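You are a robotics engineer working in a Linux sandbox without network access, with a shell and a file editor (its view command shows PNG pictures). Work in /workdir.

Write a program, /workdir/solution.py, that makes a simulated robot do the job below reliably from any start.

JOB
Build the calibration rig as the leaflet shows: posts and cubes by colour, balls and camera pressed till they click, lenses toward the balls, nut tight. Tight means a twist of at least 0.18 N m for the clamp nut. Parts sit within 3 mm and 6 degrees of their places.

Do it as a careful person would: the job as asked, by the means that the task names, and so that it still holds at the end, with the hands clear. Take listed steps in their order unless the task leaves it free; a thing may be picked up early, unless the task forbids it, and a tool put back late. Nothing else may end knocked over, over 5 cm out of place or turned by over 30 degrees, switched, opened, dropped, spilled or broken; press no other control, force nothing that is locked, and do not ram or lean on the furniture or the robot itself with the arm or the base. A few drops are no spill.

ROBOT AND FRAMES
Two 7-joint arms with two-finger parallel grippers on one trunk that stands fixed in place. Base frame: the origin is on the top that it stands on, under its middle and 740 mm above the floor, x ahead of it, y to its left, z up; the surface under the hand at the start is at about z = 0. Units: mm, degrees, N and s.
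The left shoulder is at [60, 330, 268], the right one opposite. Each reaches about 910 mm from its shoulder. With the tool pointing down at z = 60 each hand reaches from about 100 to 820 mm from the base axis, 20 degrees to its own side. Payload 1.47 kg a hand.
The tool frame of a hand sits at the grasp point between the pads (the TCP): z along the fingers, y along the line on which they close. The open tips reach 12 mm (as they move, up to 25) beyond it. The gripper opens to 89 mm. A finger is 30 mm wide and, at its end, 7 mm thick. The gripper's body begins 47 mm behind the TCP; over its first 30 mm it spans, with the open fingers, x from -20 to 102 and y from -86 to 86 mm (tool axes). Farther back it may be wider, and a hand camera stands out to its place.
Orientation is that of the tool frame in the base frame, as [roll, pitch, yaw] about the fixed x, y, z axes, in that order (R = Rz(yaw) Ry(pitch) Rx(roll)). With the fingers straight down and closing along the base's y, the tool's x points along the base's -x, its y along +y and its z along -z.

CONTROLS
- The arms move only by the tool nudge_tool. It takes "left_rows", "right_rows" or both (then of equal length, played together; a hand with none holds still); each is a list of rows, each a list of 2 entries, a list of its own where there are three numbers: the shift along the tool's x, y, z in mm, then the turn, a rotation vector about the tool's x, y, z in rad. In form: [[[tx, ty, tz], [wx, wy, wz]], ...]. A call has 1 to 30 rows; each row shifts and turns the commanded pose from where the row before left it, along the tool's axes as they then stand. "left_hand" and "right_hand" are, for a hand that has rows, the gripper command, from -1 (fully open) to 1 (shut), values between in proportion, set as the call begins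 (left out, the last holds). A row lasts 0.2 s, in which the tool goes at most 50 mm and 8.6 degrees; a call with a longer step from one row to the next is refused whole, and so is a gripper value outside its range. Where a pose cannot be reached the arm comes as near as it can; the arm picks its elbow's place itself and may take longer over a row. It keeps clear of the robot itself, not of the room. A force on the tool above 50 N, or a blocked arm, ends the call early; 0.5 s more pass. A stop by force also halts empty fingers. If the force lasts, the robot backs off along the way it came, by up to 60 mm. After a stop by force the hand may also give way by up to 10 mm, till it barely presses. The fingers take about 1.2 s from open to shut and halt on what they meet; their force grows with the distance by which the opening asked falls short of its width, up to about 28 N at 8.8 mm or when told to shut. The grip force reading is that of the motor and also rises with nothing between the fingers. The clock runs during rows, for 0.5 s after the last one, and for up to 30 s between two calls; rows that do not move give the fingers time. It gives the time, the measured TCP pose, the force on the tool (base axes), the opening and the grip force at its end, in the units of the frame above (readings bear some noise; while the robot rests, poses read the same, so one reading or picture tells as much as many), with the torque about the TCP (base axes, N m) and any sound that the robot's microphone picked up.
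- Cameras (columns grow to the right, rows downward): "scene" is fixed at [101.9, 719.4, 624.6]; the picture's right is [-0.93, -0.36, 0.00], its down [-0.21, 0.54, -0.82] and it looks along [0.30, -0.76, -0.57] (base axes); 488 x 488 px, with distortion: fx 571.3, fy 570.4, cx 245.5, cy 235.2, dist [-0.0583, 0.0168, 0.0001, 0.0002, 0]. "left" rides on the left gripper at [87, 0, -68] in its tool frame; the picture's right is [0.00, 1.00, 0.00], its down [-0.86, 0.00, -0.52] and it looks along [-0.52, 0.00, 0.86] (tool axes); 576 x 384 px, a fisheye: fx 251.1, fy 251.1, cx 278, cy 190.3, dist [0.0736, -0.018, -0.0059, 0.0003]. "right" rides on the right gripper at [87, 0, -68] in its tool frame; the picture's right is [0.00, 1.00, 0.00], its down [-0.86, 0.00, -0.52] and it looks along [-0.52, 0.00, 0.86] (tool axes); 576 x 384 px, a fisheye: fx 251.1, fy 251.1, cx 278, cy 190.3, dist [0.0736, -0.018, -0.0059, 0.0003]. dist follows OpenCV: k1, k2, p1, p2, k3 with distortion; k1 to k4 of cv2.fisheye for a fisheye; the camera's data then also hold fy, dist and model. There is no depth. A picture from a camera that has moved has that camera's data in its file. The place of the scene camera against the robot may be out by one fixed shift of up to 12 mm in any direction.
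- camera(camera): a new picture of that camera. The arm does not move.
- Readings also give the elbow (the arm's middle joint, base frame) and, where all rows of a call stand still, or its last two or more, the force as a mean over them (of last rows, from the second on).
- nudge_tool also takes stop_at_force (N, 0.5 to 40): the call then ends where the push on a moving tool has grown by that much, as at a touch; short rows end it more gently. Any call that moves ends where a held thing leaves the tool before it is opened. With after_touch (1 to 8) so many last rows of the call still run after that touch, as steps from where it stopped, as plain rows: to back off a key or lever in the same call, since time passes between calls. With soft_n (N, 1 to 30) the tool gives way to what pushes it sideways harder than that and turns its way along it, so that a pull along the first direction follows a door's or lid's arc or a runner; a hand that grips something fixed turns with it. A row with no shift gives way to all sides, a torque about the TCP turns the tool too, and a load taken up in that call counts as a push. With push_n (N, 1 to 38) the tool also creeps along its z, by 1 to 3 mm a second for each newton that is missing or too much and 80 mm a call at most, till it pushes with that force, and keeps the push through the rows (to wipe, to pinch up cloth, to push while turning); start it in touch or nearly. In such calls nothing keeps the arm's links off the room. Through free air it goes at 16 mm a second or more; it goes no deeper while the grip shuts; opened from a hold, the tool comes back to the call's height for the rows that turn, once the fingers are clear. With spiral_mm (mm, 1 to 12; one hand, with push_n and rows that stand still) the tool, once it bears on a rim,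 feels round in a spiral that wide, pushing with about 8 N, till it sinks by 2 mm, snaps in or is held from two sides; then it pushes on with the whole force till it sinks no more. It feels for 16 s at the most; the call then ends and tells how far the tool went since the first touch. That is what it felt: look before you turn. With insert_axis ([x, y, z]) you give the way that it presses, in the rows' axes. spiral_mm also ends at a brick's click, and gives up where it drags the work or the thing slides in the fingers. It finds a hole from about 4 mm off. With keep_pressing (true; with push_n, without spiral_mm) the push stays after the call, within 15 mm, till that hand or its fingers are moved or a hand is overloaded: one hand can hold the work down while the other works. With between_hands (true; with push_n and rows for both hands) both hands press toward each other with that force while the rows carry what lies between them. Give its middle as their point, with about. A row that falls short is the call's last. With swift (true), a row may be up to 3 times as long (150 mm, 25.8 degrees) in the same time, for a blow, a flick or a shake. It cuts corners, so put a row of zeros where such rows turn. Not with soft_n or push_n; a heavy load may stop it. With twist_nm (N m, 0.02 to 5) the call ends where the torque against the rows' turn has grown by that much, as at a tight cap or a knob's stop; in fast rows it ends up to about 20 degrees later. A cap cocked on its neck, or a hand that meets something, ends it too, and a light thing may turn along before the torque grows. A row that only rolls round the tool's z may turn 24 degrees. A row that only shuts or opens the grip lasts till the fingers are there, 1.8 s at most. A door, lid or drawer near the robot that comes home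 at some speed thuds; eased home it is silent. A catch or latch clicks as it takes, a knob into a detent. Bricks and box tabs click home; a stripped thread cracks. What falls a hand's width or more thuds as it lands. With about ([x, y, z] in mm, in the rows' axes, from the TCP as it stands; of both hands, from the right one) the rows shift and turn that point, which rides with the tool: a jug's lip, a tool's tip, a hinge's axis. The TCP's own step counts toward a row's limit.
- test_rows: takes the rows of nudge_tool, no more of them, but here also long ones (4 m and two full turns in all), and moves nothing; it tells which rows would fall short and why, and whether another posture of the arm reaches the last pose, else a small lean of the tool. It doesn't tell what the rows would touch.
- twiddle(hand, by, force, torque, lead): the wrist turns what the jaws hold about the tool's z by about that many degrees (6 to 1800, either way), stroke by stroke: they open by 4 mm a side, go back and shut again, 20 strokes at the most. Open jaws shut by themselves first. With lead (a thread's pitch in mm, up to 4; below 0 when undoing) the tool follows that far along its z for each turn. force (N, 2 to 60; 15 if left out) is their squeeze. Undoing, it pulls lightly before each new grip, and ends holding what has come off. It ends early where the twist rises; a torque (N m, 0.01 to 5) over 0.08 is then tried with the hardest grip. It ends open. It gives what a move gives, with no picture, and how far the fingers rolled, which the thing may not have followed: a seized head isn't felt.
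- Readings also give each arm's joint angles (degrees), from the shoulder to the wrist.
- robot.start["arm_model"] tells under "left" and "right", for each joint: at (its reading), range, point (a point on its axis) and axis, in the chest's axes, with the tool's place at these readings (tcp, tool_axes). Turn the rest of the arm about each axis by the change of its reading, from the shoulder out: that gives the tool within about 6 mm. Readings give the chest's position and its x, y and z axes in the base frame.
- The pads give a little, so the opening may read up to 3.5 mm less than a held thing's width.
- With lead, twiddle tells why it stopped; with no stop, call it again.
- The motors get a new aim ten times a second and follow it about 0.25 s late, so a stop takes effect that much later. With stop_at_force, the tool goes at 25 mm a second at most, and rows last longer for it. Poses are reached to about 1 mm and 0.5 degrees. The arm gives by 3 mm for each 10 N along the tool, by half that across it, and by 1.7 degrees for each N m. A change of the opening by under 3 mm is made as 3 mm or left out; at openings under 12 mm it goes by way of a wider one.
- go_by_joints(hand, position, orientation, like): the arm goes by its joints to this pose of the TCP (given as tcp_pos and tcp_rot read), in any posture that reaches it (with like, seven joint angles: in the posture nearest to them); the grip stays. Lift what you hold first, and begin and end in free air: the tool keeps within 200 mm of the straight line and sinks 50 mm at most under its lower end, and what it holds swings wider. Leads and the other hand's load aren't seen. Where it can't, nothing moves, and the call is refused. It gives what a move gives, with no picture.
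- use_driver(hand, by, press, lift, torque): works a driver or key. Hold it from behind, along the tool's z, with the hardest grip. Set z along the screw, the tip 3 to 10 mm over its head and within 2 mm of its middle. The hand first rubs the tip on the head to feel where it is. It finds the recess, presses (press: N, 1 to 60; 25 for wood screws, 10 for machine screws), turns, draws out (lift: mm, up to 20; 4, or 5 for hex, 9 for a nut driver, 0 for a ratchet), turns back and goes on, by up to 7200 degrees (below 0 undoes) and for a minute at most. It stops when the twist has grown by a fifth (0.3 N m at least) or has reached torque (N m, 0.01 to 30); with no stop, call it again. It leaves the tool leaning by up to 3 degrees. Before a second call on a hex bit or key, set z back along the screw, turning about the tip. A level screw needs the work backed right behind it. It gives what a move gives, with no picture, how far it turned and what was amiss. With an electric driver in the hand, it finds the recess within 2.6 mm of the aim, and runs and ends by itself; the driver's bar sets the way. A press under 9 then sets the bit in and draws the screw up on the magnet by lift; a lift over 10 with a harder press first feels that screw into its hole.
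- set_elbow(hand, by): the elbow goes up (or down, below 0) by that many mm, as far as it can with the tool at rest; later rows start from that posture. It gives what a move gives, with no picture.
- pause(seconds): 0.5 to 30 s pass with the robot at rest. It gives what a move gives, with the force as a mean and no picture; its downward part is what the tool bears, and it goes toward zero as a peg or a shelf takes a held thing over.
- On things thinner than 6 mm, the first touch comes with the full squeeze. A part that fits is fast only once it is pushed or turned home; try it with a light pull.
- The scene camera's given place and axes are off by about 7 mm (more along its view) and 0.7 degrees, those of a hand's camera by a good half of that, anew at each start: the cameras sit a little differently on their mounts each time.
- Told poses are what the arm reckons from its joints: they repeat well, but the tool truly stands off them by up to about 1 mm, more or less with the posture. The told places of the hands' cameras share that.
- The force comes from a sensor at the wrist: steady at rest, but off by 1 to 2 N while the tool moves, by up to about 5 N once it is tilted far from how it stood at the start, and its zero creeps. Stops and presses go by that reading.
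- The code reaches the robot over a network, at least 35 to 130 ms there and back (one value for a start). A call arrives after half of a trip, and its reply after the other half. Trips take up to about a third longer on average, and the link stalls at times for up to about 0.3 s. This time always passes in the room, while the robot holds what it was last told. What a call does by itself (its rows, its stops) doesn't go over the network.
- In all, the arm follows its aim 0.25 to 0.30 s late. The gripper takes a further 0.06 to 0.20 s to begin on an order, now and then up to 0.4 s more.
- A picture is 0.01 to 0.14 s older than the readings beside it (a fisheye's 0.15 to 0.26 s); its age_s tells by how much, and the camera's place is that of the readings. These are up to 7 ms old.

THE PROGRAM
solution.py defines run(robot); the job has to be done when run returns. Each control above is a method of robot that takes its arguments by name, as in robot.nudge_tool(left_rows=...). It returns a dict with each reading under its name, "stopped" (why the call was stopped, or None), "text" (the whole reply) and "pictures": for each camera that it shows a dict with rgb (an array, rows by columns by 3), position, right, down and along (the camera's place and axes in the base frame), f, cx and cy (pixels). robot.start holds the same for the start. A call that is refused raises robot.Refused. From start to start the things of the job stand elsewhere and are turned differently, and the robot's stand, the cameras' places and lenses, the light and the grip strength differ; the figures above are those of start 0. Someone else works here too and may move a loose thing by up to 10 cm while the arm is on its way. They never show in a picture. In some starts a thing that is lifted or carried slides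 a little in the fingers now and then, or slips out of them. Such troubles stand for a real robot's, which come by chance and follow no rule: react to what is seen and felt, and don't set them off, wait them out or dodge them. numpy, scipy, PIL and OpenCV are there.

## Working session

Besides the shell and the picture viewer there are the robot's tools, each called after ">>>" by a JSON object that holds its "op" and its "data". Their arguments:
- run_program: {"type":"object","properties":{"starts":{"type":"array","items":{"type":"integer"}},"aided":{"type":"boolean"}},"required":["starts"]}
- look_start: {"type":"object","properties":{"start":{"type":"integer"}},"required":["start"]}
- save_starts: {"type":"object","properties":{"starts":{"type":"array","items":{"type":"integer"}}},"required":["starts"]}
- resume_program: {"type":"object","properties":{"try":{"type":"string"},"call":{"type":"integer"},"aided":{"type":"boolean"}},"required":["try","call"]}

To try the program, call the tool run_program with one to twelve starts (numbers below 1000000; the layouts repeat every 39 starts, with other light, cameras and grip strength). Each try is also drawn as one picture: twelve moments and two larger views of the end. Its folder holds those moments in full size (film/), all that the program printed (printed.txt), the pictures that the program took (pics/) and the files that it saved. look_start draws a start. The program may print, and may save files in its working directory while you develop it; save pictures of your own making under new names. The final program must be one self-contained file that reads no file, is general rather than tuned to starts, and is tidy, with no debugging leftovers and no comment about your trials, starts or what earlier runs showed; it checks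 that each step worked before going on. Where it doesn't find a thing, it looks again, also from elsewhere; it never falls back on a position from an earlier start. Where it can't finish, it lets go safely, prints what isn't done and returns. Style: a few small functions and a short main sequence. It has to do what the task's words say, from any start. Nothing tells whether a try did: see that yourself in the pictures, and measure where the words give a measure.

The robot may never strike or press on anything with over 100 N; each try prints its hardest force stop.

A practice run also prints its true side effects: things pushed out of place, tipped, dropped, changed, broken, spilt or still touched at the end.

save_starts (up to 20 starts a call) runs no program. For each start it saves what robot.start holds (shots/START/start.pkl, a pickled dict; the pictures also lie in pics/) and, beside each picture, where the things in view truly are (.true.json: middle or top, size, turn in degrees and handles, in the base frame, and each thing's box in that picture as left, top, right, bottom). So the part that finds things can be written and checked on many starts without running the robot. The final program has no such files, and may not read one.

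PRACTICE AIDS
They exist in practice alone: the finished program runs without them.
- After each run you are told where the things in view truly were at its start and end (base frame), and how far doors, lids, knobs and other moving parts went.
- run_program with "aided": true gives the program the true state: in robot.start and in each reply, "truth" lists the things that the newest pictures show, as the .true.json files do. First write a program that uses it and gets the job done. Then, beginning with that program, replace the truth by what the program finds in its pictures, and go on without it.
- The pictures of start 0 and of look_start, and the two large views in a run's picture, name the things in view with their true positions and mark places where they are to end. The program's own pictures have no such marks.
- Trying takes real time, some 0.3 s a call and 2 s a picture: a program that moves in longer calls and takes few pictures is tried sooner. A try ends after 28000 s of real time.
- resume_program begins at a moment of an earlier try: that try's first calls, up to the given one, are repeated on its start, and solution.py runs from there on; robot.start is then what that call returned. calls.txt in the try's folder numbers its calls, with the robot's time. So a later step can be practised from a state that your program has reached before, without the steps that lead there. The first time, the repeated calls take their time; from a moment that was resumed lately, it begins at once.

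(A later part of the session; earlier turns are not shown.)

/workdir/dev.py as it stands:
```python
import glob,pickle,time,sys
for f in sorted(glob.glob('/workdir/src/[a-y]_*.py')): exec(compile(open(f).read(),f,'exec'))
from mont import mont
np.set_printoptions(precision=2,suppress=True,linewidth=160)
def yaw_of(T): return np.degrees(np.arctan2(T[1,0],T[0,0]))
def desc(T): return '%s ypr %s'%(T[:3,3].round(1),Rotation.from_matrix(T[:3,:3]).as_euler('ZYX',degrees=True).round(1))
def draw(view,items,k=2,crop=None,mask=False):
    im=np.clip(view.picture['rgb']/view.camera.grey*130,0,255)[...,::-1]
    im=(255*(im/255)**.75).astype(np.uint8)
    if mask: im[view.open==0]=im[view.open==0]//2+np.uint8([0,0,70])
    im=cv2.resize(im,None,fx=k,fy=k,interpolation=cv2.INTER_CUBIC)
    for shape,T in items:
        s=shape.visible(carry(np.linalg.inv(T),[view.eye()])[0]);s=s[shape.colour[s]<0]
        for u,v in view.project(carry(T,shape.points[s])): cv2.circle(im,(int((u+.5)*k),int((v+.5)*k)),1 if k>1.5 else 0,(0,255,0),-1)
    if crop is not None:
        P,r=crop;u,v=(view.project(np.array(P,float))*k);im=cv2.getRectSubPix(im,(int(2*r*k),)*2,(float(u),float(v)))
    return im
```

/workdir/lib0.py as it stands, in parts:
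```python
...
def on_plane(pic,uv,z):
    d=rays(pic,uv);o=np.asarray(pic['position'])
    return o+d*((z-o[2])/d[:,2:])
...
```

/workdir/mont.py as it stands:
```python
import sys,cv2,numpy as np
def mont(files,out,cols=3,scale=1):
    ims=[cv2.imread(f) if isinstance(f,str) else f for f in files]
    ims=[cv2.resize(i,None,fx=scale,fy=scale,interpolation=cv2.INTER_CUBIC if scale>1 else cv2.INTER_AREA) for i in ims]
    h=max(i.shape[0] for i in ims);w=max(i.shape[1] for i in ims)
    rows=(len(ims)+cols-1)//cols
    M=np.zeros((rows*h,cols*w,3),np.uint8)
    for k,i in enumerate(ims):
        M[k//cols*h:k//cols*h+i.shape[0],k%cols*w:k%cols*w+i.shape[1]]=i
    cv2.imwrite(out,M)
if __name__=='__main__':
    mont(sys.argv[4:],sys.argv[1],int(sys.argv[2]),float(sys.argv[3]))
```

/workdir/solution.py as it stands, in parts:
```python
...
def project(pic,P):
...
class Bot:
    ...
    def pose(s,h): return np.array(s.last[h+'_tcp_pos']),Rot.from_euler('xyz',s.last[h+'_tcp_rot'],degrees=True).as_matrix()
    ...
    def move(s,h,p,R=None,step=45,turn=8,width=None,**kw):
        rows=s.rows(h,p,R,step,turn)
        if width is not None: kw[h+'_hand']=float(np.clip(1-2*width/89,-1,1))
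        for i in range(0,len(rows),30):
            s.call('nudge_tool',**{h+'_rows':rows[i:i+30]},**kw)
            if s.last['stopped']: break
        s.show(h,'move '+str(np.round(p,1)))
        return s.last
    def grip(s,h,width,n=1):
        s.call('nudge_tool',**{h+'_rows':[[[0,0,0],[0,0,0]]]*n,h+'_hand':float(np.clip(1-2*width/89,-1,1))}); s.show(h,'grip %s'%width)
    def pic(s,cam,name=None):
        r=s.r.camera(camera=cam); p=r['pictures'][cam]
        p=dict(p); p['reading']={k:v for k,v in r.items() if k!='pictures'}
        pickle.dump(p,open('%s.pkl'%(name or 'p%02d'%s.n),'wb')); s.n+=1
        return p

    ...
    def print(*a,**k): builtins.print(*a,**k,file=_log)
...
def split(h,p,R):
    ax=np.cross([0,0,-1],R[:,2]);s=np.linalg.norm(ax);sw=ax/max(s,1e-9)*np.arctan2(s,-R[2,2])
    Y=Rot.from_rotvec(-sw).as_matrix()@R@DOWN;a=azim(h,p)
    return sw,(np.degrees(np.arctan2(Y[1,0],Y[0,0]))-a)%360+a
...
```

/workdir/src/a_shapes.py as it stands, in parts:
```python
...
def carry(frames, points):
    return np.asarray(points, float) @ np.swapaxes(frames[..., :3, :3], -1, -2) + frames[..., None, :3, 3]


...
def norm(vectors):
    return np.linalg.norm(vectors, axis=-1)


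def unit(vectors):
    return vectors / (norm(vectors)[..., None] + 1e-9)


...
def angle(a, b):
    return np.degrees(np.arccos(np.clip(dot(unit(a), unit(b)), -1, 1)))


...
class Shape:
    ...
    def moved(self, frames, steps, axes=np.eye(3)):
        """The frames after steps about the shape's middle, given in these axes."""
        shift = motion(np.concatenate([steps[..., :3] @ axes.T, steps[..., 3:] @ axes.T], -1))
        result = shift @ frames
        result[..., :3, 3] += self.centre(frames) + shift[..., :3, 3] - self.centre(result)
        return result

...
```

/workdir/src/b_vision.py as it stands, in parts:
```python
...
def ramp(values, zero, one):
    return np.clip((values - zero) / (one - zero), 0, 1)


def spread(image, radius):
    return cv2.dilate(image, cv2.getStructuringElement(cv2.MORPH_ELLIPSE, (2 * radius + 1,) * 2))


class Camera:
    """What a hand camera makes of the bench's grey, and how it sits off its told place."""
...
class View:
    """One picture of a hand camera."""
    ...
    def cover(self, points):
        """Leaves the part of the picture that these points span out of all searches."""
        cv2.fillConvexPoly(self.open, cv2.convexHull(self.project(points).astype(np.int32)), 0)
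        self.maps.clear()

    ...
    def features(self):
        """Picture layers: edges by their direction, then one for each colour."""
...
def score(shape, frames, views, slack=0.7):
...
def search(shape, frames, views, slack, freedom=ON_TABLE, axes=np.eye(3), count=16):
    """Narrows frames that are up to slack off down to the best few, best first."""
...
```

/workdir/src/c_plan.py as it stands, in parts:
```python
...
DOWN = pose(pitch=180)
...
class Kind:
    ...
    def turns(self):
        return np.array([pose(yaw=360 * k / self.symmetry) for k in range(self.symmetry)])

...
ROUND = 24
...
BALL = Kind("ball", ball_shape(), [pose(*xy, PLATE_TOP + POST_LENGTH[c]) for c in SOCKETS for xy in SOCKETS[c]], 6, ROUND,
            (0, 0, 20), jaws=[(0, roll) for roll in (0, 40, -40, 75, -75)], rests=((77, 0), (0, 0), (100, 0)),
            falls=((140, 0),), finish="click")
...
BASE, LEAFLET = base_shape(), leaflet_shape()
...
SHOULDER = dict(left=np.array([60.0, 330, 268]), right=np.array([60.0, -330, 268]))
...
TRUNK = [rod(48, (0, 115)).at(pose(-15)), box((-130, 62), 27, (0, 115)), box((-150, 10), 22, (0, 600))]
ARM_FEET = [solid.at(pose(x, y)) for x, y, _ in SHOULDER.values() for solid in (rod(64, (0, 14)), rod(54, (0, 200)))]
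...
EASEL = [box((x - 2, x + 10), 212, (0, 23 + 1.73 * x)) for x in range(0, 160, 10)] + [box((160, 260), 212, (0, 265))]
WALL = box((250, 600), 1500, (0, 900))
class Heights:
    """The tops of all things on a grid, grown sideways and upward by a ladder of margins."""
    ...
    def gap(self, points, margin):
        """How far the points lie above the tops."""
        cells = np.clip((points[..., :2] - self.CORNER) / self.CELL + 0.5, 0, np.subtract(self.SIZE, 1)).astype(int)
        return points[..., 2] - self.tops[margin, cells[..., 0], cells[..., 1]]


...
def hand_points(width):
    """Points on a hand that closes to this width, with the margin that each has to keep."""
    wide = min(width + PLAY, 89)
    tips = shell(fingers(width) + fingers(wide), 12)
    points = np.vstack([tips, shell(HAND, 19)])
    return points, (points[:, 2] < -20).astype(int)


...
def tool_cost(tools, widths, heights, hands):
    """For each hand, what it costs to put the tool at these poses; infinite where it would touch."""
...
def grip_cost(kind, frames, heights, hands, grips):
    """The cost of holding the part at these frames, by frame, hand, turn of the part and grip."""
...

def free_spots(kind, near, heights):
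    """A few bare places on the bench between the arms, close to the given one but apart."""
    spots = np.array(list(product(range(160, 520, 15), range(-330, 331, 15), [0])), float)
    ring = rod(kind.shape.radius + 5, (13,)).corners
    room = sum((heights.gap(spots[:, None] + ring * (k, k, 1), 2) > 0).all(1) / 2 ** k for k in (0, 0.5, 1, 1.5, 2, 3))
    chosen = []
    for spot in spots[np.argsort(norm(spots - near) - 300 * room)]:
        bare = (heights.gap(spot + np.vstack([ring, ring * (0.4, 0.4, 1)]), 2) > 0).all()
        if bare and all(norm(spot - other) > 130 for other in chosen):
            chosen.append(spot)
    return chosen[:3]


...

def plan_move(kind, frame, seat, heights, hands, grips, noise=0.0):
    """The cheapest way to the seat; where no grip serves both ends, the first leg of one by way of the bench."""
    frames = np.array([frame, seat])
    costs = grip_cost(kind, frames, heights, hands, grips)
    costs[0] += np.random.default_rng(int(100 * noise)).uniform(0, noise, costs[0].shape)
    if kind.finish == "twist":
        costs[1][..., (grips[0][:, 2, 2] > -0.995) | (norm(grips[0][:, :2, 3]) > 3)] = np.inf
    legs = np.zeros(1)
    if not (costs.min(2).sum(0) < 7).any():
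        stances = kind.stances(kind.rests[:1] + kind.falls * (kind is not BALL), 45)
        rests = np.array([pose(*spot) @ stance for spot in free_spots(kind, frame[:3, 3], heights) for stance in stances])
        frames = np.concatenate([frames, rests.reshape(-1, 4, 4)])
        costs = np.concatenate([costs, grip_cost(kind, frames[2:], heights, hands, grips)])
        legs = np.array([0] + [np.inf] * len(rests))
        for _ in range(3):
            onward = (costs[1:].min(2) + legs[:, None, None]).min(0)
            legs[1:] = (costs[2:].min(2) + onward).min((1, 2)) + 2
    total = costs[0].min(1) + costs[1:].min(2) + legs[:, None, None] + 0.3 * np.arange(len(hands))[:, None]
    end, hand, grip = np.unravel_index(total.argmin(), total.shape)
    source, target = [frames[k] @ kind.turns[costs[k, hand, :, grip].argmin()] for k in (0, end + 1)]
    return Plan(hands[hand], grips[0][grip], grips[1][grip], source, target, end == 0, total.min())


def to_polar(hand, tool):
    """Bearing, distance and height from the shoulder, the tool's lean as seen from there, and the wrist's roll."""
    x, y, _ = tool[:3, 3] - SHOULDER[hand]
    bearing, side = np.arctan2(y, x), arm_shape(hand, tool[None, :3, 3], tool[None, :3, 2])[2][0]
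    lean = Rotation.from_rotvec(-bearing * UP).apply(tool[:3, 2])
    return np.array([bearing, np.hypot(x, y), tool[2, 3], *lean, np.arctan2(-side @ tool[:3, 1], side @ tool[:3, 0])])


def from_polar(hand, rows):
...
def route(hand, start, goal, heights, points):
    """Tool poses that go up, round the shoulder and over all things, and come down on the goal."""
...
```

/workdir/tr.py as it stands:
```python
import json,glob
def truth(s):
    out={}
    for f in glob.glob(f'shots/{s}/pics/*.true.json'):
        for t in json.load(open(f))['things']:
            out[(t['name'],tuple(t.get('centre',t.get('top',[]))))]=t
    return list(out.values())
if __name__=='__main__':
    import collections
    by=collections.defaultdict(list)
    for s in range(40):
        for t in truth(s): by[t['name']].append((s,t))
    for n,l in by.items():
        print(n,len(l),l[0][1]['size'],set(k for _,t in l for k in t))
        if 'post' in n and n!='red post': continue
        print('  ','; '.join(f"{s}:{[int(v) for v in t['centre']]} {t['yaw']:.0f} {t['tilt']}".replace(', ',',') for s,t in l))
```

```bash
cd /workdir && python - <<'E'
s=open('src/c_plan.py').read()
s=s.replace('''def free_spots(kind, near, heights):
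    """A few bare places on the bench between the arms, close to the given one but apart."""''','''def rest_frames(kind, near, heights):
    """Ways to lay the part down at a few bare places between the arms."""''')
s=s.replace('''    return chosen[:3]
''','''    stances = kind.stances(kind.rests[:1] + kind.falls * (kind is not BALL), 45)
    return np.reshape([pose(*spot) @ stance for spot in chosen[:3] for stance in stances], (-1, 4, 4))
''')
s=s.replace('''        stances = kind.stances(kind.rests[:1] + kind.falls * (kind is not BALL), 45)
        rests = np.array([pose(*spot) @ stance for spot in free_spots(kind, frame[:3, 3], heights) for stance in stances])
        frames = np.concatenate([frames, rests.reshape(-1, 4, 4)])
''','''        frames = np.concatenate([frames, rest_frames(kind, frame[:3, 3], heights)])
''').replace("[np.inf] * len(rests))","[np.inf] * (len(frames) - 2))")
s=s.replace("def plan_move(kind, frame, seat, heights, hands, grips, noise=0.0):","def plan_move(kind, frame, seat, heights, hands, noise):").replace("    frames = np.array([frame, seat])\n","    frames, grips = np.array([frame, seat]), kind.grips\n")
s=s.replace('''def to_polar(''','''def best_target(kind, plan, frames, heights):
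    """Where among these frames the held part can best be put, or None."""
    cost = grip_cost(kind, frames, heights, [plan.hand], [plan.grip[None], plan.width, 0])[:, 0, :, 0]
    if np.isfinite(cost).any():
        frame, turn = np.unravel_index(cost.argmin(), cost.shape)
        return frames[frame] @ kind.turns[turn]


def viewpoint(target, distance, heights, hand, opening, taken):
    """A tool pose that shows the target, from another side than the views already taken."""
    aim = pose(pitch=-22)[:3, 2]
    yaws, pitches, stretches = np.array(list(product(range(0, 360, 15), (0, -20, 20), (1, 1.25, 1.6, 2.1)))).T
    tools = np.array([pose(*target, yaw=yaw, pitch=pitch) @ DOWN @ pose(*-(LENS[:3, 3] + distance * stretch * aim))
                      for yaw, pitch, stretch in zip(yaws, pitches, stretches)])
    sights = (tools @ LENS)[:, :3, 3] - target
    hidden = (heights.gap(target + sights[:, None] * np.linspace(0.1, 1, 40)[:, None], 1) < 0).any(1)
    cramped = heights.gap(carry(tools, hand_points(opening)[0]), 2).min(1) < 15
    alike = sum(ramp(angle(sights, view.eye() - target), 42, 0) for view in taken)
    cost = tool_cost(tools, np.full(len(tools), opening), heights, [hand])[0]
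    cost += 3 * stretches + 4 * hidden + 5 * alike + np.where(cramped, np.inf, 0)
    return tools[cost.argmin()] if np.isfinite(cost).any() else None


def to_polar(''')
open('src/c_plan.py','w').write(s)
E
cat > src/d_robot.py <<'E'


# ---------------------------------------------------------------- the arms

STILL = [[0, 0, 0], [0, 0, 0]]


class Setback(Exception):
    """A step didn't work out."""


class Arms:
    """The robot's controls for whichever hand is at work; the other waits at its side."""

    def __init__(self, robot):
        self.robot, self.state, self.hand, self.holding = robot, robot.start, "right", False
        self.cameras = {hand: Camera(robot.start["pictures"][hand]) for hand in SHOULDER}

    def read(self, name):
        return self.state[f"{self.hand}_{name}"]

    def tool(self):
        return pose(*self.read("tcp_pos"), *self.read("tcp_rot")[::-1])

    def call(self, control, **arguments):
        try:
            self.state = getattr(self.robot, control)(**arguments)
        except self.robot.Refused as refusal:
            raise Setback(f"refused: {refusal}")
        if self.holding and (self.read("width") < 5 or "left the tool" in (self.state["stopped"] or "")):
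            self.holding = False
            raise Setback("the part slipped out of the fingers")
        return self.state["stopped"]

    def nudge(self, rows, **options):
        return self.call("nudge_tool", **{f"{self.hand}_rows": rows}, **options)

    def move(self, *tools, step=45, **options):
        """Goes straight through these poses; returns why it stopped early, if it did."""
        rows = []
        for start, end in zip((self.tool(), *tools), tools):
            change = np.linalg.inv(start) @ end
            turn = Rotation.from_matrix(change[:3, :3]).as_rotvec()
            count = int(max(norm(change[:3, 3]) / step, norm(turn) / 0.145)) + 1
            rows += [[Rotation.from_rotvec(-turn * k / count).apply(change[:3, 3] / count).tolist(), (turn / count).tolist()]
                     for k in range(count)]
        for first in range(0, len(rows), 30):
            if self.nudge(rows[first:first + 30], **options):
                return self.state["stopped"]

    def settle(self, tool):
        """Goes to a pose close by and makes sure of being there."""
        for _ in range(3):
            if norm(self.tool()[:3, 3] - tool[:3, 3]) > 0.3 or angle(self.tool()[:3, :3], tool[:3, :3]).max() > 0.5:
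                self.move(tool, step=15)
        if norm(self.tool()[:3, 3] - tool[:3, 3]) > 2:
            raise Setback("the hand fell short of its pose")

    def travel(self, goal, heights, load=np.zeros((0, 3))):
        points = np.vstack([hand_points(round(self.read("width")))[0], load])
        stopped = self.move(*route(self.hand, self.tool(), goal, heights, points))
        if stopped or norm(self.tool()[:3, 3] - goal[:3, 3]) > 10:
            raise Setback(f"the arm didn't get there: {stopped or 'out of reach'}")

    def set_opening(self, opening):
        self.nudge([STILL], **{f"{self.hand}_hand": float(max(1 - opening / 44.5, -1))})

    def let_go(self, opening):
        self.holding = False
        self.set_opening(opening)
        self.move(pose(z=45) @ self.tool(), step=15)

    def view(self):
        self.call("pause", seconds=0.5)
        picture = self.robot.camera(camera=self.hand)["pictures"][self.hand]
        return View(picture, self.cameras[self.hand], self.read("width"))

    def around(self, bearings, distance, height, roll, heights):
        """The free ones among upright tool poses round the shoulder; angles count toward the arm's own side."""
        side = np.radians(np.sign(SHOULDER[self.hand][1]))
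        tools = from_polar(self.hand, np.array([(side * b, distance, height, 0, 0, -1, side * roll) for b in bearings]))
        return tools[heights.gap(carry(tools, hand_points(89)[0]), 2).min(1) > 0]

    def park(self, heights):
        self.travel(self.around((90, 110, 130), 380, 290, 0, heights)[0], heights)

    def use(self, hand, heights):
        if hand != self.hand:
            self.park(heights)
            self.hand = hand


# ---------------------------------------------------------------- knowing the bench

FOUND = 0.15
LOOSE = np.array([1, 1, 0.6, 0.6, 0.6, 1])


@dataclass(eq=False)
class Part:
    kind: Kind
    frame: np.ndarray

    def centre(self):
        return self.kind.shape.centre(self.frame)


class Bench:
    """Where things are. Built parts are kept in the base's frame."""

    def __init__(self):
        self.base = self.leaflet = None
        self.fixtures, self.loose, self.built = [], [], []

    def heights(self):
        solids = TRUNK + ARM_FEET + (self.fixtures or [box((100, 800), 800, (0, 130))])
        solids += [solid.at(self.leaflet) for solid in (*EASEL, WALL)]
        solids += [solid.at(self.base) for solid in BASE.solids]
        solids += [solid.at(self.base @ part.frame) for part in self.built for solid in part.kind.shape.solids]
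        return Heights(solids + [solid.at(part.frame) for part in self.loose for solid in part.kind.shape.solids])


def spots_near(centre, radius, step):
    offsets = np.array(list(product(*[np.arange(-radius, radius + 1, step)] * 2, [0])))
    return offsets[norm(offsets) <= radius] + np.multiply(centre, (1.0, 1, 0))


def stood_at(spots, stances):
    frames = np.broadcast_to(stances, (len(spots), *stances.shape[-3:])).copy()
    frames[..., :3, 3] += spots[:, None]
    return frames.reshape(-1, 4, 4)


def find_large(shape, views, centre, radius, step=20):
    """The pose of the base, the leaflet or the tray, or None."""
    frames = stood_at(spots_near(centre, radius, step), np.array([pose(yaw=yaw) for yaw in range(0, 360, 8)]))
    if shape is LEAFLET:
        frames = frames[angle(frames[:, :3, 0], frames[:, :3, 3]) < 60]
    frames = search(shape, frames, views, step / 2, np.array([1, 1, 0.4, 0, 0, 1]), count=32)
    if score(shape, frames[:1], views)[0] > FOUND:
        return fit(shape, frames[0], views, (3, 3, 1, 0, 0, 2))


def likely(shape, spots, views):
    """The spots at which most views show some edge and the shape's main colour."""
    votes, shown = np.zeros((2, len(spots)))
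    for view in views:
        colour = view.features[BINS + COLOURS.index(shape.solids[0].colour)]
        cue = np.minimum(spread(colour, 8), 14 * cv2.blur(view.features[:BINS].max(0), (19, 19)).clip(0, 18))
        cells = view.cells(view.project(spots + shape.middle[2] * UP / 2))
        votes += view.open[cells] * (cue[cells] > 110)
        shown += view.open[cells]
    return spots[votes > 0.55 * shown]


def find_parts(kind, rests, spots, views, count, freedom):
    """The best matches for the part near these spots, best first."""
    shape, stances, spots = kind.shape, kind.stances(rests), likely(kind.shape, spots, views)
    if not len(spots):
        return []
    if len(spots) > 60 * count:
        sample = stances[np.random.default_rng(0).integers(len(stances), size=(len(spots), min(len(stances), 3)))]
        merit = score(shape, stood_at(spots, sample), views, 3).reshape(len(spots), -1).max(1)
        spots = spots[np.argsort(-merit)[:60 * count]]
    frames = stood_at(spots, stances)
    scores, found = score(shape, frames, views, 3), []
    while len(found) < count and len(frames):
        near = norm(shape.centre(frames) - shape.centre(frames[scores.argmax()])) < 16
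        found.append(search(shape, frames[near], views, 3, freedom, count=6)[0])
        frames, scores = frames[~near], scores[~near]
    scores = score(shape, np.array(found), views)
    return [Part(kind, found[k]) for k in np.argsort(-scores) if scores[k] > FOUND]


def levelled(kind, frame):
    """The frame without the slight tilts that measuring leaves; a round part gets a level y axis."""
    steep = np.argmax(abs(frame[2, :3]))
    axis = frame[:3, steep] * np.sign(frame[2, steep])
    if angle(axis, UP) < (12 if kind is BALL else 5) and (steep == 2 or kind.symmetry != ROUND):
        return kind.shape.moved(frame, np.r_[0, 0, 0, unit(np.cross(axis, UP)) * angle(axis, UP)])
    return frame @ pose(yaw=np.degrees(np.arctan2(frame[2, 1], frame[2, 0])) * (kind.symmetry == ROUND))


def picture(arms, bench):
    """A view without the leaflet's drawings and the robot's own feet."""
    view = arms.view()
    view.cover(carry(bench.leaflet @ pose(z=5, yaw=-90, roll=60), list(product((-210, 210), (0, 150, 300), [0]))))
    return view


def look_at(arms, bench, target, distance, count):
    views, heights = [], bench.heights()
    for _ in range(count):
        tool = viewpoint(target, distance, heights, arms.hand, round(arms.read("width")), views)
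        if tool is None:
            raise Setback("no place to look from")
        arms.travel(tool, heights)
        views.append(picture(arms, bench))
    return views


def get_bearings(arms, bench):
    views = [View(arms.robot.start["pictures"][hand], arms.cameras[hand], 89) for hand in SHOULDER]
    bench.leaflet = find_large(LEAFLET, views[:1], (550, 0, 0), 400)
    bench.base = find_large(BASE, views[:1], (350, 0, 0), 350)


def calibrate(arms, bench):
    """Finds how the hand's camera really sits, from three views of the base."""
    views = look_at(arms, bench, BASE.centre(bench.base), 260, 3)
    for reach in (12, 6, 3):
        bench.base = fit(BASE, bench.base, views, (5, 5, 5, 0.05, 0.05, 2), reach=reach, mount_leeway=(3, 3, 3, 0.3, 0.3, 0.3))
    return views


def scan(arms, bench, attempt=0):
    """Views all round the hand's shoulder; they differ from attempt to attempt."""
    heights, views = bench.heights(), []
    for tool in arms.around(range(-80, 90, 38), (300, 430, 360)[attempt % 3], 270, 90 * (-1) ** attempt, heights):
        arms.travel(tool, heights)
        views.append(picture(arms, bench))
    return views
E
cat > src/z_debug.py <<'E'


import pickle as _pk, time as _tm, builtins as _bi, traceback as _tb
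np.set_printoptions(precision=1, suppress=True, linewidth=200)
_log = open('log.txt', 'w', buffering=1); _t0 = _tm.time(); _meta = []; _G = {}
def LOG(*a): _bi.print('%4.0f' % (_tm.time() - _t0), *a, file=_log)
def desc(T): return 'None' if T is None else '%s %s' % (T[:3, 3].round(1), Rotation.from_matrix(T[:3, :3]).as_euler('ZYX', degrees=True).round(1))
class _Spy:
    def __init__(s, r): s.r, s.start, s.Refused, s.n = r, r.start, r.Refused, 0
    def __getattr__(s, name):
        def f(**k):
            s.n += 1; a = _G['arms']; h = a.hand
            l = getattr(s.r, name)(**k)
            who = '<'.join(x.name for x in _tb.extract_stack()[::-1][1:7] if x.name not in ('call', 'nudge', 'view', 'picture', 'w', 'run', '<module>'))
            if name == 'camera':
                _meta.append(dict(call=s.n, hand=h, who=who, pic={k: v for k, v in l['pictures'][h].items() if k != 'rgb'}, mount=a.cameras[h].mount.copy(), grey=a.cameras[h].grey,
                                  width=a.read('width'), tool=a.tool(), truth=l.get('truth'), note=dict(_G.get('note', {}))))
                _pk.dump(_meta, open('meta.pkl', 'wb')); LOG('  #%d PIC %d %s' % (s.n, len(_meta) - 1, who)); _G['truth'] = l.get('truth')
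            elif 'time' in l:
                txt = ' / '.join(x for x in l['text'].split('\n') if not x.startswith(('time', 'left_', 'right_', 'chest', 'left joints', 'right joints', 'stopped in', 'the commanded')))
                if name != 'pause' or txt: LOG('  #%d %s %s t%.0f' % (s.n, who, h[0], l['time']), l[h + '_tcp_pos'], l[h + '_tcp_rot'], 'F', l[h + '_contact_force'], 'w', l[h + '_width'],
                    'J', np.round(l[h + '_joint angles']).astype(int).tolist(), 'STOP ' + l['stopped'][:90] if l['stopped'] else '', txt[:260])
            return l
        return f
_ai = Arms.__init__
def _init(s, r): _G['arms'] = s; _ai(s, _Spy(r))
Arms.__init__ = _init
E
cat > x1.py <<'E'


def run(robot):
    arms, bench = Arms(robot), Bench()
    get_bearings(arms, bench); LOG('leaflet', desc(bench.leaflet), 'base', desc(bench.base))
    for hand in SHOULDER:
        arms.use(hand, bench.heights())
        v = calibrate(arms, bench); LOG('cal', desc(bench.base), desc(arms.cameras[hand].mount), [score(BASE, bench.base[None], [x])[0].round(2) for x in v])
        scan(arms, bench)
    _pk.dump((bench.base, bench.leaflet, {h: c.mount for h, c in arms.cameras.items()}), open('bench.pkl', 'wb'))
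E
cat src/[a-d]_*.py src/z_debug.py x1.py > solution.py
```

```text
(no output)
```

>>> {"op": "run_program", "data": {"starts": [0,17], "aided": true}}

```text
start 0: the program ran to its end; ended at 86 s after 46 calls; force stops 0; side effects: none; picture: runs/013_start0/film.png
truly, at the start (base frame, mm): rig base middle [300.0, -13.0, 17.0], turned -16.0 degrees; red post middle [392.0, -342.0, 29.0], turned -90.0 degrees; yellow post middle [392.0, -238.0, 39.0], turned -90.0 degrees; blue post middle [448.0, -290.0, 49.0], turned -90.0 degrees; red post middle [392.0, -290.0, 29.0], turned -90.0 degrees; blue post middle [448.0, -342.0, 49.0], turned -90.0 degrees; yellow post middle [448.0, -238.0, 39.0], turned -90.0 degrees; green tag cube middle [274.0, 199.0, 17.0], turned -115.0 degrees; orange tag cube middle [396.0, 254.0, 17.0], turned -39.0 degrees; camera mast middle [460.0, 170.0, 66.0], turned -90.0 degrees; camera bracket middle [127.0, 208.0, 9.0], turned -114.0 degrees; marker ball middle [186.0, -163.0, 11.0], turned 66.0 degrees; marker ball middle [177.0, -215.0, 11.0], turned 77.0 degrees; marker ball middle [216.0, -321.0, 11.0], turned 2.0 degrees; marker ball middle [362.0, -236.0, 11.0], turned -21.0 degrees; marker ball middle [328.0, -290.0, 19.0], turned -90.0 degrees
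truly, at the end (base frame, mm): rig base middle [300.0, -13.0, 17.0], turned -16.0 degrees; red post middle [392.0, -342.0, 29.0], turned -90.0 degrees; yellow post middle [392.0, -238.0, 39.0], turned -90.0 degrees; blue post middle [448.0, -290.0, 49.0], turned -90.0 degrees; red post middle [392.0, -290.0, 29.0], turned -90.0 degrees; blue post middle [448.0, -342.0, 49.0], turned -90.0 degrees; yellow post middle [448.0, -238.0, 39.0], turned -90.0 degrees; green tag cube middle [274.0, 199.0, 17.0], turned -115.0 degrees; orange tag cube middle [396.0, 254.0, 17.0], turned -39.0 degrees; camera mast middle [460.0, 170.0, 66.0], turned -90.0 degrees; camera bracket middle [127.0, 208.0, 9.0], turned -114.0 degrees; marker ball middle [186.0, -163.0, 11.0], turned 66.0 degrees; marker ball middle [177.0, -215.0, 11.0], turned 77.0 degrees; marker ball middle [216.0, -321.0, 11.0], turned 2.0 degrees; marker ball middle [362.0, -236.0, 11.0], turned -21.0 degrees; marker ball middle [328.0, -290.0, 19.0], turned -90.0 degrees

start 17: the program crashed; ended at 43 s after 19 calls; force stops 1, the hardest at 50 N; side effects: none; picture: runs/013_start17/film.png
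truly, at the start (base frame, mm): rig base middle [398.0, -66.0, 17.0], turned -68.0 degrees; red post middle [590.0, -318.0, 29.0], turned -45.0 degrees; yellow post middle [516.0, -245.0, 39.0], turned -45.0 degrees; blue post middle [593.0, -242.0, 49.0], turned -45.0 degrees; red post middle [553.0, -281.0, 29.0], turned -45.0 degrees; blue post middle [629.0, -279.0, 49.0], turned -45.0 degrees; yellow post middle [556.0, -205.0, 39.0], turned -45.0 degrees; green tag cube middle [168.0, -151.0, 17.0], turned 26.0 degrees; orange tag cube middle [41.0, -121.0, 17.0], turned -65.0 degrees; camera mast middle [276.0, 92.0, 66.0], turned -45.0 degrees; camera bracket middle [123.0, 35.0, 9.0], turned -124.0 degrees; marker ball middle [270.0, -341.0, 11.0], turned -153.0 degrees; marker ball middle [468.0, -366.0, 19.0], turned -45.0 degrees; marker ball middle [393.0, -492.0, 11.0], turned 78.0 degrees; marker ball middle [471.0, -290.0, 19.0], turned -45.0 degrees; marker ball middle [508.0, -327.0, 19.0], turned -45.0 degrees
truly, at the end (base frame, mm): rig base middle [398.0, -66.0, 17.0], turned -68.0 degrees; red post middle [590.0, -318.0, 29.0], turned -45.0 degrees; yellow post middle [516.0, -245.0, 39.0], turned -45.0 degrees; blue post middle [593.0, -242.0, 49.0], turned -45.0 degrees; red post middle [553.0, -281.0, 29.0], turned -45.0 degrees; blue post middle [629.0, -279.0, 49.0], turned -45.0 degrees; yellow post middle [556.0, -205.0, 39.0], turned -45.0 degrees; green tag cube middle [168.0, -151.0, 17.0], turned 26.0 degrees; orange tag cube middle [41.0, -121.0, 17.0], turned -65.0 degrees; camera mast middle [276.0, 92.0, 66.0], turned -45.0 degrees; camera bracket middle [123.0, 35.0, 9.0], turned -124.0 degrees; marker ball middle [270.0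, -341.0, 11.0], turned -153.0 degrees; marker ball middle [468.0, -366.0, 19.0], turned -45.0 degrees; marker ball middle [393.0, -492.0, 11.0], turned 78.0 degrees; marker ball middle [471.0, -290.0, 19.0], turned -45.0 degrees; marker ball middle [508.0, -327.0, 19.0], turned -45.0 degrees
Traceback (most recent call last):
  File "solution.py", line 963, in run
    arms.use(hand, bench.heights())
    ~~~~~~~~^^^^^^^^^^^^^^^^^^^^^^^
  File "solution.py", line 796, in use
    self.park(heights)
    ~~~~~~~~~^^^^^^^^^
  File "solution.py", line 792, in park
    self.travel(self.around((90, 110, 130), 380, 290, 0, heights)[0], heights)
    ~~~~~~~~~~~^^^^^^^^^^^^^^^^^^^^^^^^^^^^^^^^^^^^^^^^^^^^^^^^^^^^^^^^^^^^^^^
  File "solution.py", line 770, in travel
    raise Setback(f"the arm didn't get there: {stopped or 'out of reach'}")
<run_path>.Setback: the arm didn't get there: stopped in row 13 (left hand): the force on the tool passed its limit at 50 N (the readings are from after the stop); the commanded pose is now the measured one
```

```bash
cd /workdir; for d in $(ls -d runs/* | tail -2); do grep -v PIC $d/log.txt | cut -c1-220; done
```

```text
   2 leaflet [561.7  58.1  -1.7] [-1.9  0.   0. ] base [298.2 -15.8   0.6] [-16.4   0.    0. ]
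   5   #1 move<travel<park<use r t7 [59.4, -710.7, 290.0] [-179.9, 0.2, -90.1] F [0.3, 0.1, -0.2] w 88.9 J [-70, -20, -17, 126, -6, 74, 5]  
   7   #2 move<travel<look_at<calibrate l t10 [294.9, -25.7, 190.7] [179.8, 0.0, -105.2] F [0.1, 0.0, 0.1] w 88.9 J [34, -6, 22, 130, 3, 56, -51]  
  12   #5 move<travel<look_at<calibrate l t18 [304.8, -10.7, 190.9] [179.9, 0.0, 31.5] F [0.0, 0.1, 0.3] w 88.9 J [24, -8, 29, 131, 5, 56, 82]  
  13   #6 move<travel<look_at<calibrate l t19 [305.4, -9.2, 190.8] [179.9, 0.1, 45.2] F [-0.1, 0.0, -0.1] w 88.9 J [23, -8, 30, 131, 5, 56, 95]  
  17   #9 move<travel<look_at<calibrate l t25 [358.5, -49.6, 177.1] [-179.8, 20.0, -29.7] F [0.2, 0.3, 0.5] w 88.9 J [22, 23, 32, 97, -4, 81, 25]  
  19 cal [300.2 -12.9  -0.2] [-16.2  -0.   -0. ] [ 0.7 -1.   1.9] [ 0.   0.3 -0.4] [np.float64(0.5), np.float64(0.56), np.float64(0.54)]
  22   #12 move<travel<scan l t33 [282.4, 128.6, 269.9] [-179.8, 0.2, -132.2] F [-0.1, -0.2, 0.2] w 88.9 J [22, -37, 16, 141, 10, 75, -100]  
  25   #15 move<travel<scan l t36 [359.6, 310.1, 269.7] [179.8, -0.3, -94.0] F [-0.3, -0.2, 0.0] w 88.9 J [2, -35, 1, 141, 1, 74, -91]  
  27   #18 move<travel<scan l t40 [308.0, 498.1, 271.4] [-180.0, 0.1, -55.9] F [0.1, 0.2, -0.2] w 88.9 J [-18, -36, -13, 141, -8, 75, -82]  
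  30   #21 move<travel<scan l t44 [152.0, 615.0, 270.2] [-179.9, -0.2, -17.9] F [0.4, -0.3, -0.1] w 88.9 J [-39, -40, -26, 141, -17, 77, -73]  
  34   #24 move<travel<park<use l t50 [60.6, 709.6, 290.6] [-179.8, 0.2, 90.3] F [0.0, -0.3, 0.1] w 88.9 J [-63, -21, -23, 126, -9, 74, 8]  
  38   #25 move<travel<look_at<calibrate r t57 [293.4, -34.9, 189.1] [-179.9, 0.0, 58.3] F [0.2, 0.0, 0.3] w 88.9 J [0, -23, 48, 139, 20, 59, -23]  
  39   #26 move<travel<look_at<calibrate r t58 [303.8, -4.3, 187.9] [-179.9, 0.0, 60.0] F [0.0, -0.2, 0.2] w 88.9 J [-3, -16, 54, 133, 15, 57, -19]  
  42   #29 move<travel<look_at<calibrate r t63 [359.8, -47.1, 175.7] [179.6, 20.0, -29.9] F [-0.2, -0.2, 0.1] w 88.9 J [-20, -1, 54, 126, 20, 65, 53]  
  46   #32 move<travel<look_at<calibrate r t70 [241.1, 22.0, 176.5] [179.9, 19.9, 149.7] F [0.8, 0.1, 0.4] w 88.9 J [12, -14, 58, 135, -9, 56, -76]  
  48 cal [300.7 -12.8  -0.3] [-16.4  -0.1   0. ] [-1.7  1.7  3.4] [-0.3  0.  -0.4] [np.float64(0.54), np.float64(0.52), np.float64(0.46)]
  50   #35 move<travel<scan r t74 [282.6, -128.7, 269.6] [180.0, -0.1, 132.1] F [0.1, 0.3, 0.0] w 88.9 J [16, -38, 20, 141, 13, 76, -103]  
  52   #38 move<travel<scan r t78 [359.6, -309.9, 269.6] [-179.8, -0.2, 94.2] F [0.1, 0.2, -0.1] w 88.9 J [-4, -35, 6, 141, 4, 74, -94]  
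  55   #41 move<travel<scan r t82 [308.5, -498.1, 270.7] [179.7, -0.1, 55.8] F [0.2, 0.3, 0.2] w 88.9 J [-23, -36, -9, 142, -5, 74, -85]  
  57   #44 move<travel<scan r t85 [152.5, -615.1, 269.3] [-179.7, 0.2, 17.8] F [0.4, -0.1, 0.1] w 88.9 J [-44, -38, -22, 141, -14, 76, -76]  
   2 leaflet [508.7  35.    1.7] [47.1  0.   0. ] base [396.  -63.3   0.6] [-67.8   0.    0. ]
   5   #1 move<travel<park<use r t6 [59.8, -709.8, 290.2] [179.9, 0.0, -89.7] F [0.2, 0.1, 0.2] w 88.9 J [-50, -24, -33, 126, -13, 75, 12]  
   7   #2 move<travel<look_at<calibrate l t10 [393.3, -73.8, 190.2] [-179.9, 0.1, -105.2] F [0.1, 0.0, 0.0] w 88.9 J [39, 12, 12, 108, -3, 60, -52]  
  12   #5 move<travel<look_at<calibrate l t17 [402.0, -57.1, 190.2] [-179.9, 0.2, 30.9] F [-0.1, 0.0, 0.0] w 88.9 J [47, 11, 2, 110, 0, 59, 80]  
  13   #6 move<travel<look_at<calibrate l t19 [402.8, -55.4, 191.2] [-180.0, 0.2, 45.0] F [0.2, 0.0, -0.1] w 88.9 J [48, 11, 1, 110, 0, 59, 93]  
  18   #9 move<travel<look_at<calibrate l t26 [349.3, -61.5, 181.8] [-166.7, 5.2, -108.2] F [0.3, 0.1, -0.3] w 88.9 J [45, 2, 13, 125, -18, 47, -40]  
  20   #10 move<travel<look_at<calibrate l t30 [326.9, -63.7, 175.8] [179.9, 20.2, 179.9] F [0.4, 0.1, -0.2] w 88.9 J [46, -1, 16, 130, -26, 44, -100]  
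  22 cal [397.8 -66.2   0.5] [-68.6  -0.1  -0. ] [-0.  -0.9  1.1] [ 0.6 -0.7 -0.4] [np.float64(0.51), np.float64(0.53), np.float64(0.41)]
  24   #13 move<travel<scan l t35 [282.5, 129.4, 270.1] [-180.0, 0.0, -131.7] F [0.1, -0.1, -0.1] w 88.9 J [43, -35, -1, 142, 0, 74, -89]  
  26   #16 move<travel<scan l t38 [359.2, 309.4, 270.5] [179.7, -0.1, -93.9] F [0.1, -0.3, 0.1] w 88.9 J [23, -37, -15, 141, -9, 75, -81]  
  30   #19 move<travel<park<use l t43 [320.4, 413.2, 401.7] [-176.1, 2.9, -53.9] F [0.2, 0.3, -1.0] w 88.9 J [8, -41, -12, 122, -13, 96, -57] STOP stopped in row 13 (left hand): the force on the tool passed its limit at 
```

View /workdir/runs/013_start17/film.png

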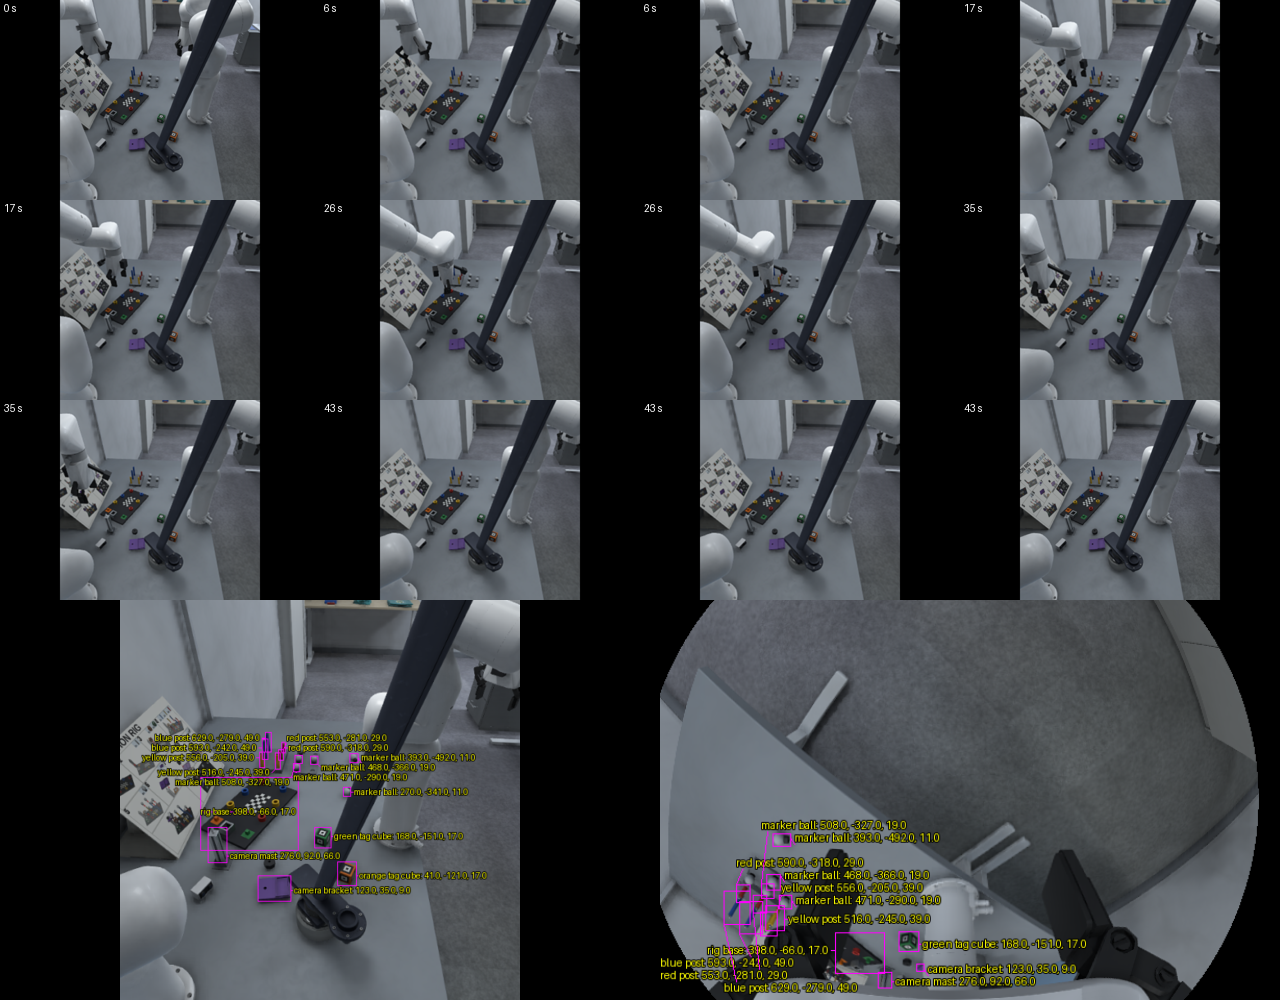

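```bash
cd /workdir && ls runs/013_start17/pics runs/013_start0/pics | head -30; python mont.py tmp/a.png 4 0.75 $(ls runs/013_start17/pics/*.png | tail -2) $(ls runs/013_start0/pics/*.png | sed -n '4,7p;11,14p')
```

```text
runs/013_start0/pics:
000_left.json
000_left.png
000_right.json
000_right.png
000_scene.json
000_scene.png
005_left.json
005_left.png
010_left.json
010_left.png
014_left.json
014_left.png
018_left.json
018_left.png
021_left.json
021_left.png
025_left.json
025_left.png
028_left.json
028_left.png
035_right.json
035_right.png
039_right.json
039_right.png
043_right.json
043_right.png
047_right.json
047_right.png
050_right.json
```

View /workdir/tmp/a.png

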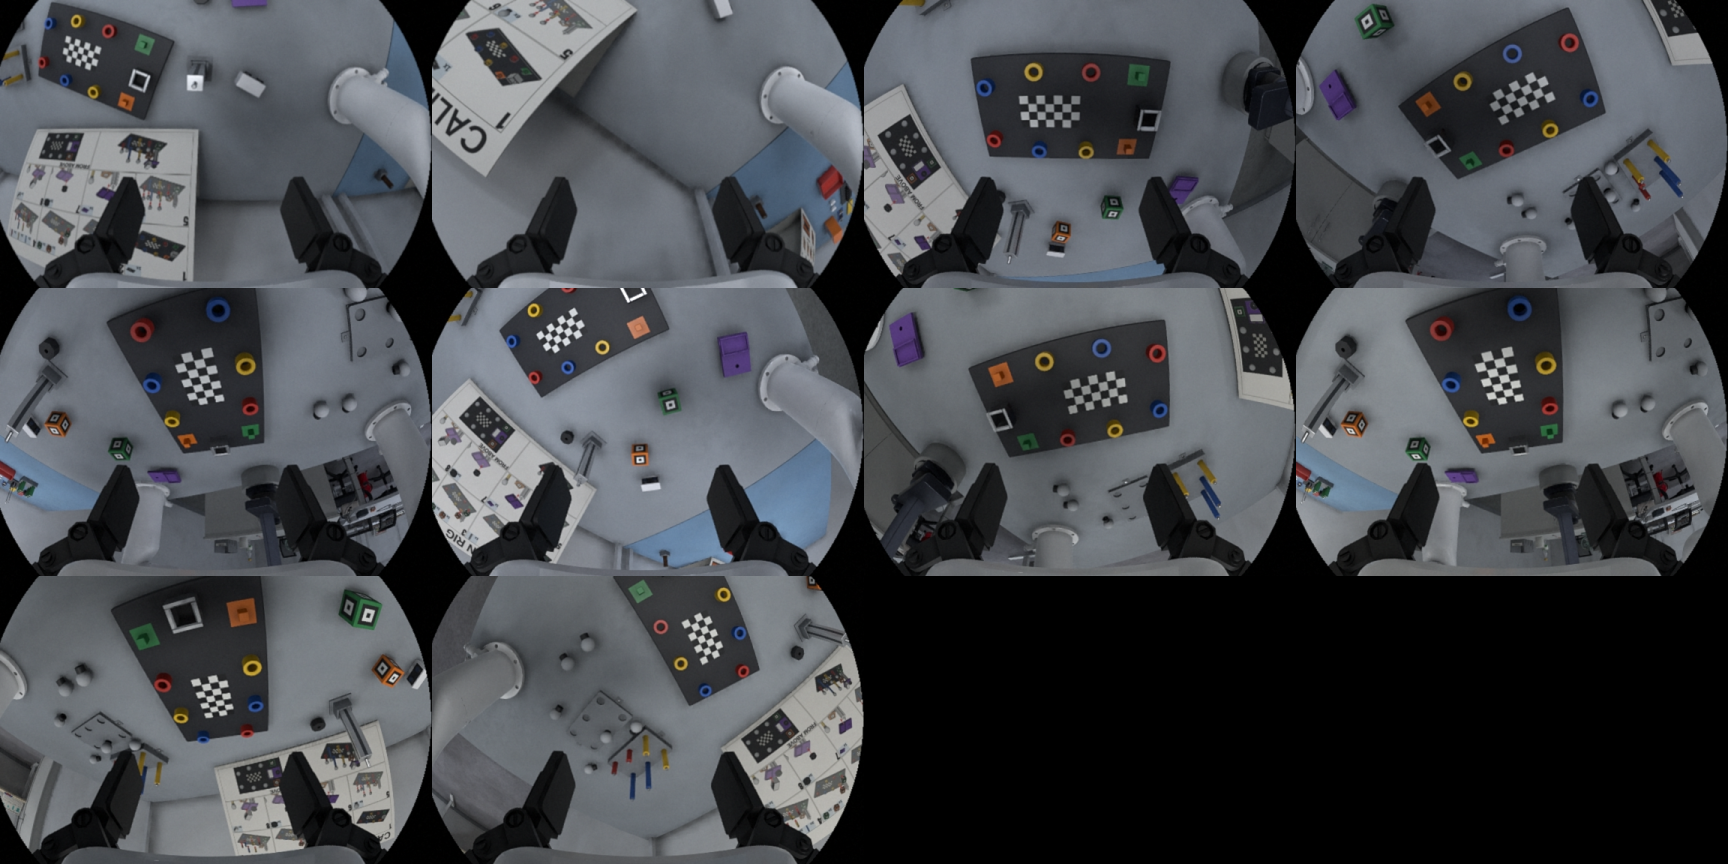

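```bash
cd /workdir && cat > t5.py <<'E'
from dev import *
import meas
from tr import truth
m=pickle.load(open('runs/013_start17/meta.pkl','rb'))
for i,uv in ((4,[(171,133),(260,194),(350,256)]),(3,[(280,267),(360,268),(440,262)])):
    P=meas.on_plane(m[i]['pic'],uv,0);print(carry(np.linalg.inv(pose(508.7,35,0,47.1)),P),P@[.707,.707,0])
# wall line in the start pictures: darkest transverse line
for s in range(39):
    st=pickle.load(open(f'shots/{s}/start.pkl','rb'))
    V=[View(st['pictures'][h],Camera(st['pictures'][h]),89) for h in ('left','right')]
    L=find_large(LEAFLET,V[:1],(550,0,0),400)
    mast=[x for x in truth(s) if x['name']=='camera mast'][0]
    T=pose(*mast['centre'][:2],0,mast['yaw']+90)
    X,Y=np.meshgrid(np.arange(200,480,2.),np.arange(-700,300,5.),indexing='ij');W=carry(T,np.stack([X,Y,0*X],-1).reshape(-1,3))
    num=den=0
    for v in V:
        c=v.cells(v.project(W));o=v.open[c].reshape(X.shape);num=num+(v.features[:8].max(0)[c].reshape(X.shape)*o).sum(1);den=den+o.sum(1)
    l=np.linalg.inv(T)@L
    print(s,'leaf',l[:2,3].round(),round(yaw_of(l)),'%.2f'%score(LEAFLET,L[None],V[:1])[0],'wall',X[np.argmax(num/(den+50)),0],end=' | ')
E
OMP_NUM_THREADS=1 python t5.py | tr -s ' '
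```

```text
[[211.87 187.29 0. ]
 [213.54 352.54 0. ]
 [219.3 575.43 0. ]] [589.23 584.85 582.43]
[[212.27 238.76 0. ]
 [219.13 405.08 0. ]
 [218.15 604.37 0. ]] [587.74 588.5 580.23]
0 leaf [ 102. -112.] -2 0.32 wall 352.0 | 1 leaf [ 88. -164.] 2 0.34 wall 324.0 | 2 leaf [ 58. -158.] 3 0.36 wall 346.0 | 3 leaf [ 110. -155.] 2 0.29 wall 322.0 | 4 leaf [ 122. -205.] 1 0.38 wall 320.0 | 5 leaf [ 74. -116.] -6 0.31 wall 316.0 | 6 leaf [ 101. -267.] -2 0.26 wall 328.0 | 7 leaf [ 111. -276.] 0 0.34 wall 420.0 | 8 leaf [ 88. -194.] -2 0.39 wall 318.0 | 9 leaf [ 130. -207.] 0 0.30 wall 330.0 | 10 leaf [ 117. -116.] -3 0.30 wall 352.0 | 11 leaf [ 114. -236.] 0 0.34 wall 350.0 | 12 leaf [ 79. -249.] -12 0.25 wall 350.0 | 13 leaf [ 91. -163.] -7 0.24 wall 316.0 | 14 leaf [ 99. -165.] -3 0.26 wall 322.0 | 15 leaf [ 65. -114.] 3 0.29 wall 352.0 | 16 leaf [ 100. -171.] 1 0.34 wall 432.0 | 17 leaf [ 124. -205.] 2 0.30 wall 384.0 | 18 leaf [ 123. -215.] 0 0.25 wall 460.0 | 19 leaf [ 111. -182.] -2 0.36 wall 320.0 | 20 leaf [ 94. -248.] 3 0.28 wall 320.0 | 21 leaf [ 141. -217.] 0 0.24 wall 314.0 | 22 leaf [ 103. -203.] -10 0.27 wall 320.0 | 23 leaf [ 80. -123.] -2 0.36 wall 344.0 | 24 leaf [ 43. -308.] -5 0.37 wall 328.0 | 25 leaf [ 101. -223.] -3 0.28 wall 352.0 | 26 leaf [ 54. -89.] 1 0.28 wall 324.0 | 27 leaf [ 130. -225.] 1 0.36 wall 326.0 | 28 leaf [ 127. -177.] 0 0.25 wall 328.0 | 29 leaf [ 88. -255.] 6 0.32 wall 318.0 | 30 leaf [ 51. -221.] -2 0.17 wall 332.0 | 31 leaf [ 92. -225.] 0 0.32 wall 360.0 | 32 leaf [ 108. -229.] -6 0.22 wall 344.0 | 33 leaf [ 81. -262.] -8 0.40 wall 322.0 | 34 leaf [ 96. -142.] -4 0.25 wall 320.0 | 35 leaf [ 78. -233.] 7 0.21 wall 348.0 | 36 leaf [ 119. -196.] -1 0.24 wall 328.0 | 37 leaf [ 101. -249.] 1 0.23 wall 332.0 | 38 leaf [ 127. -210.] -1 0.33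 wall 332.0 | 
```

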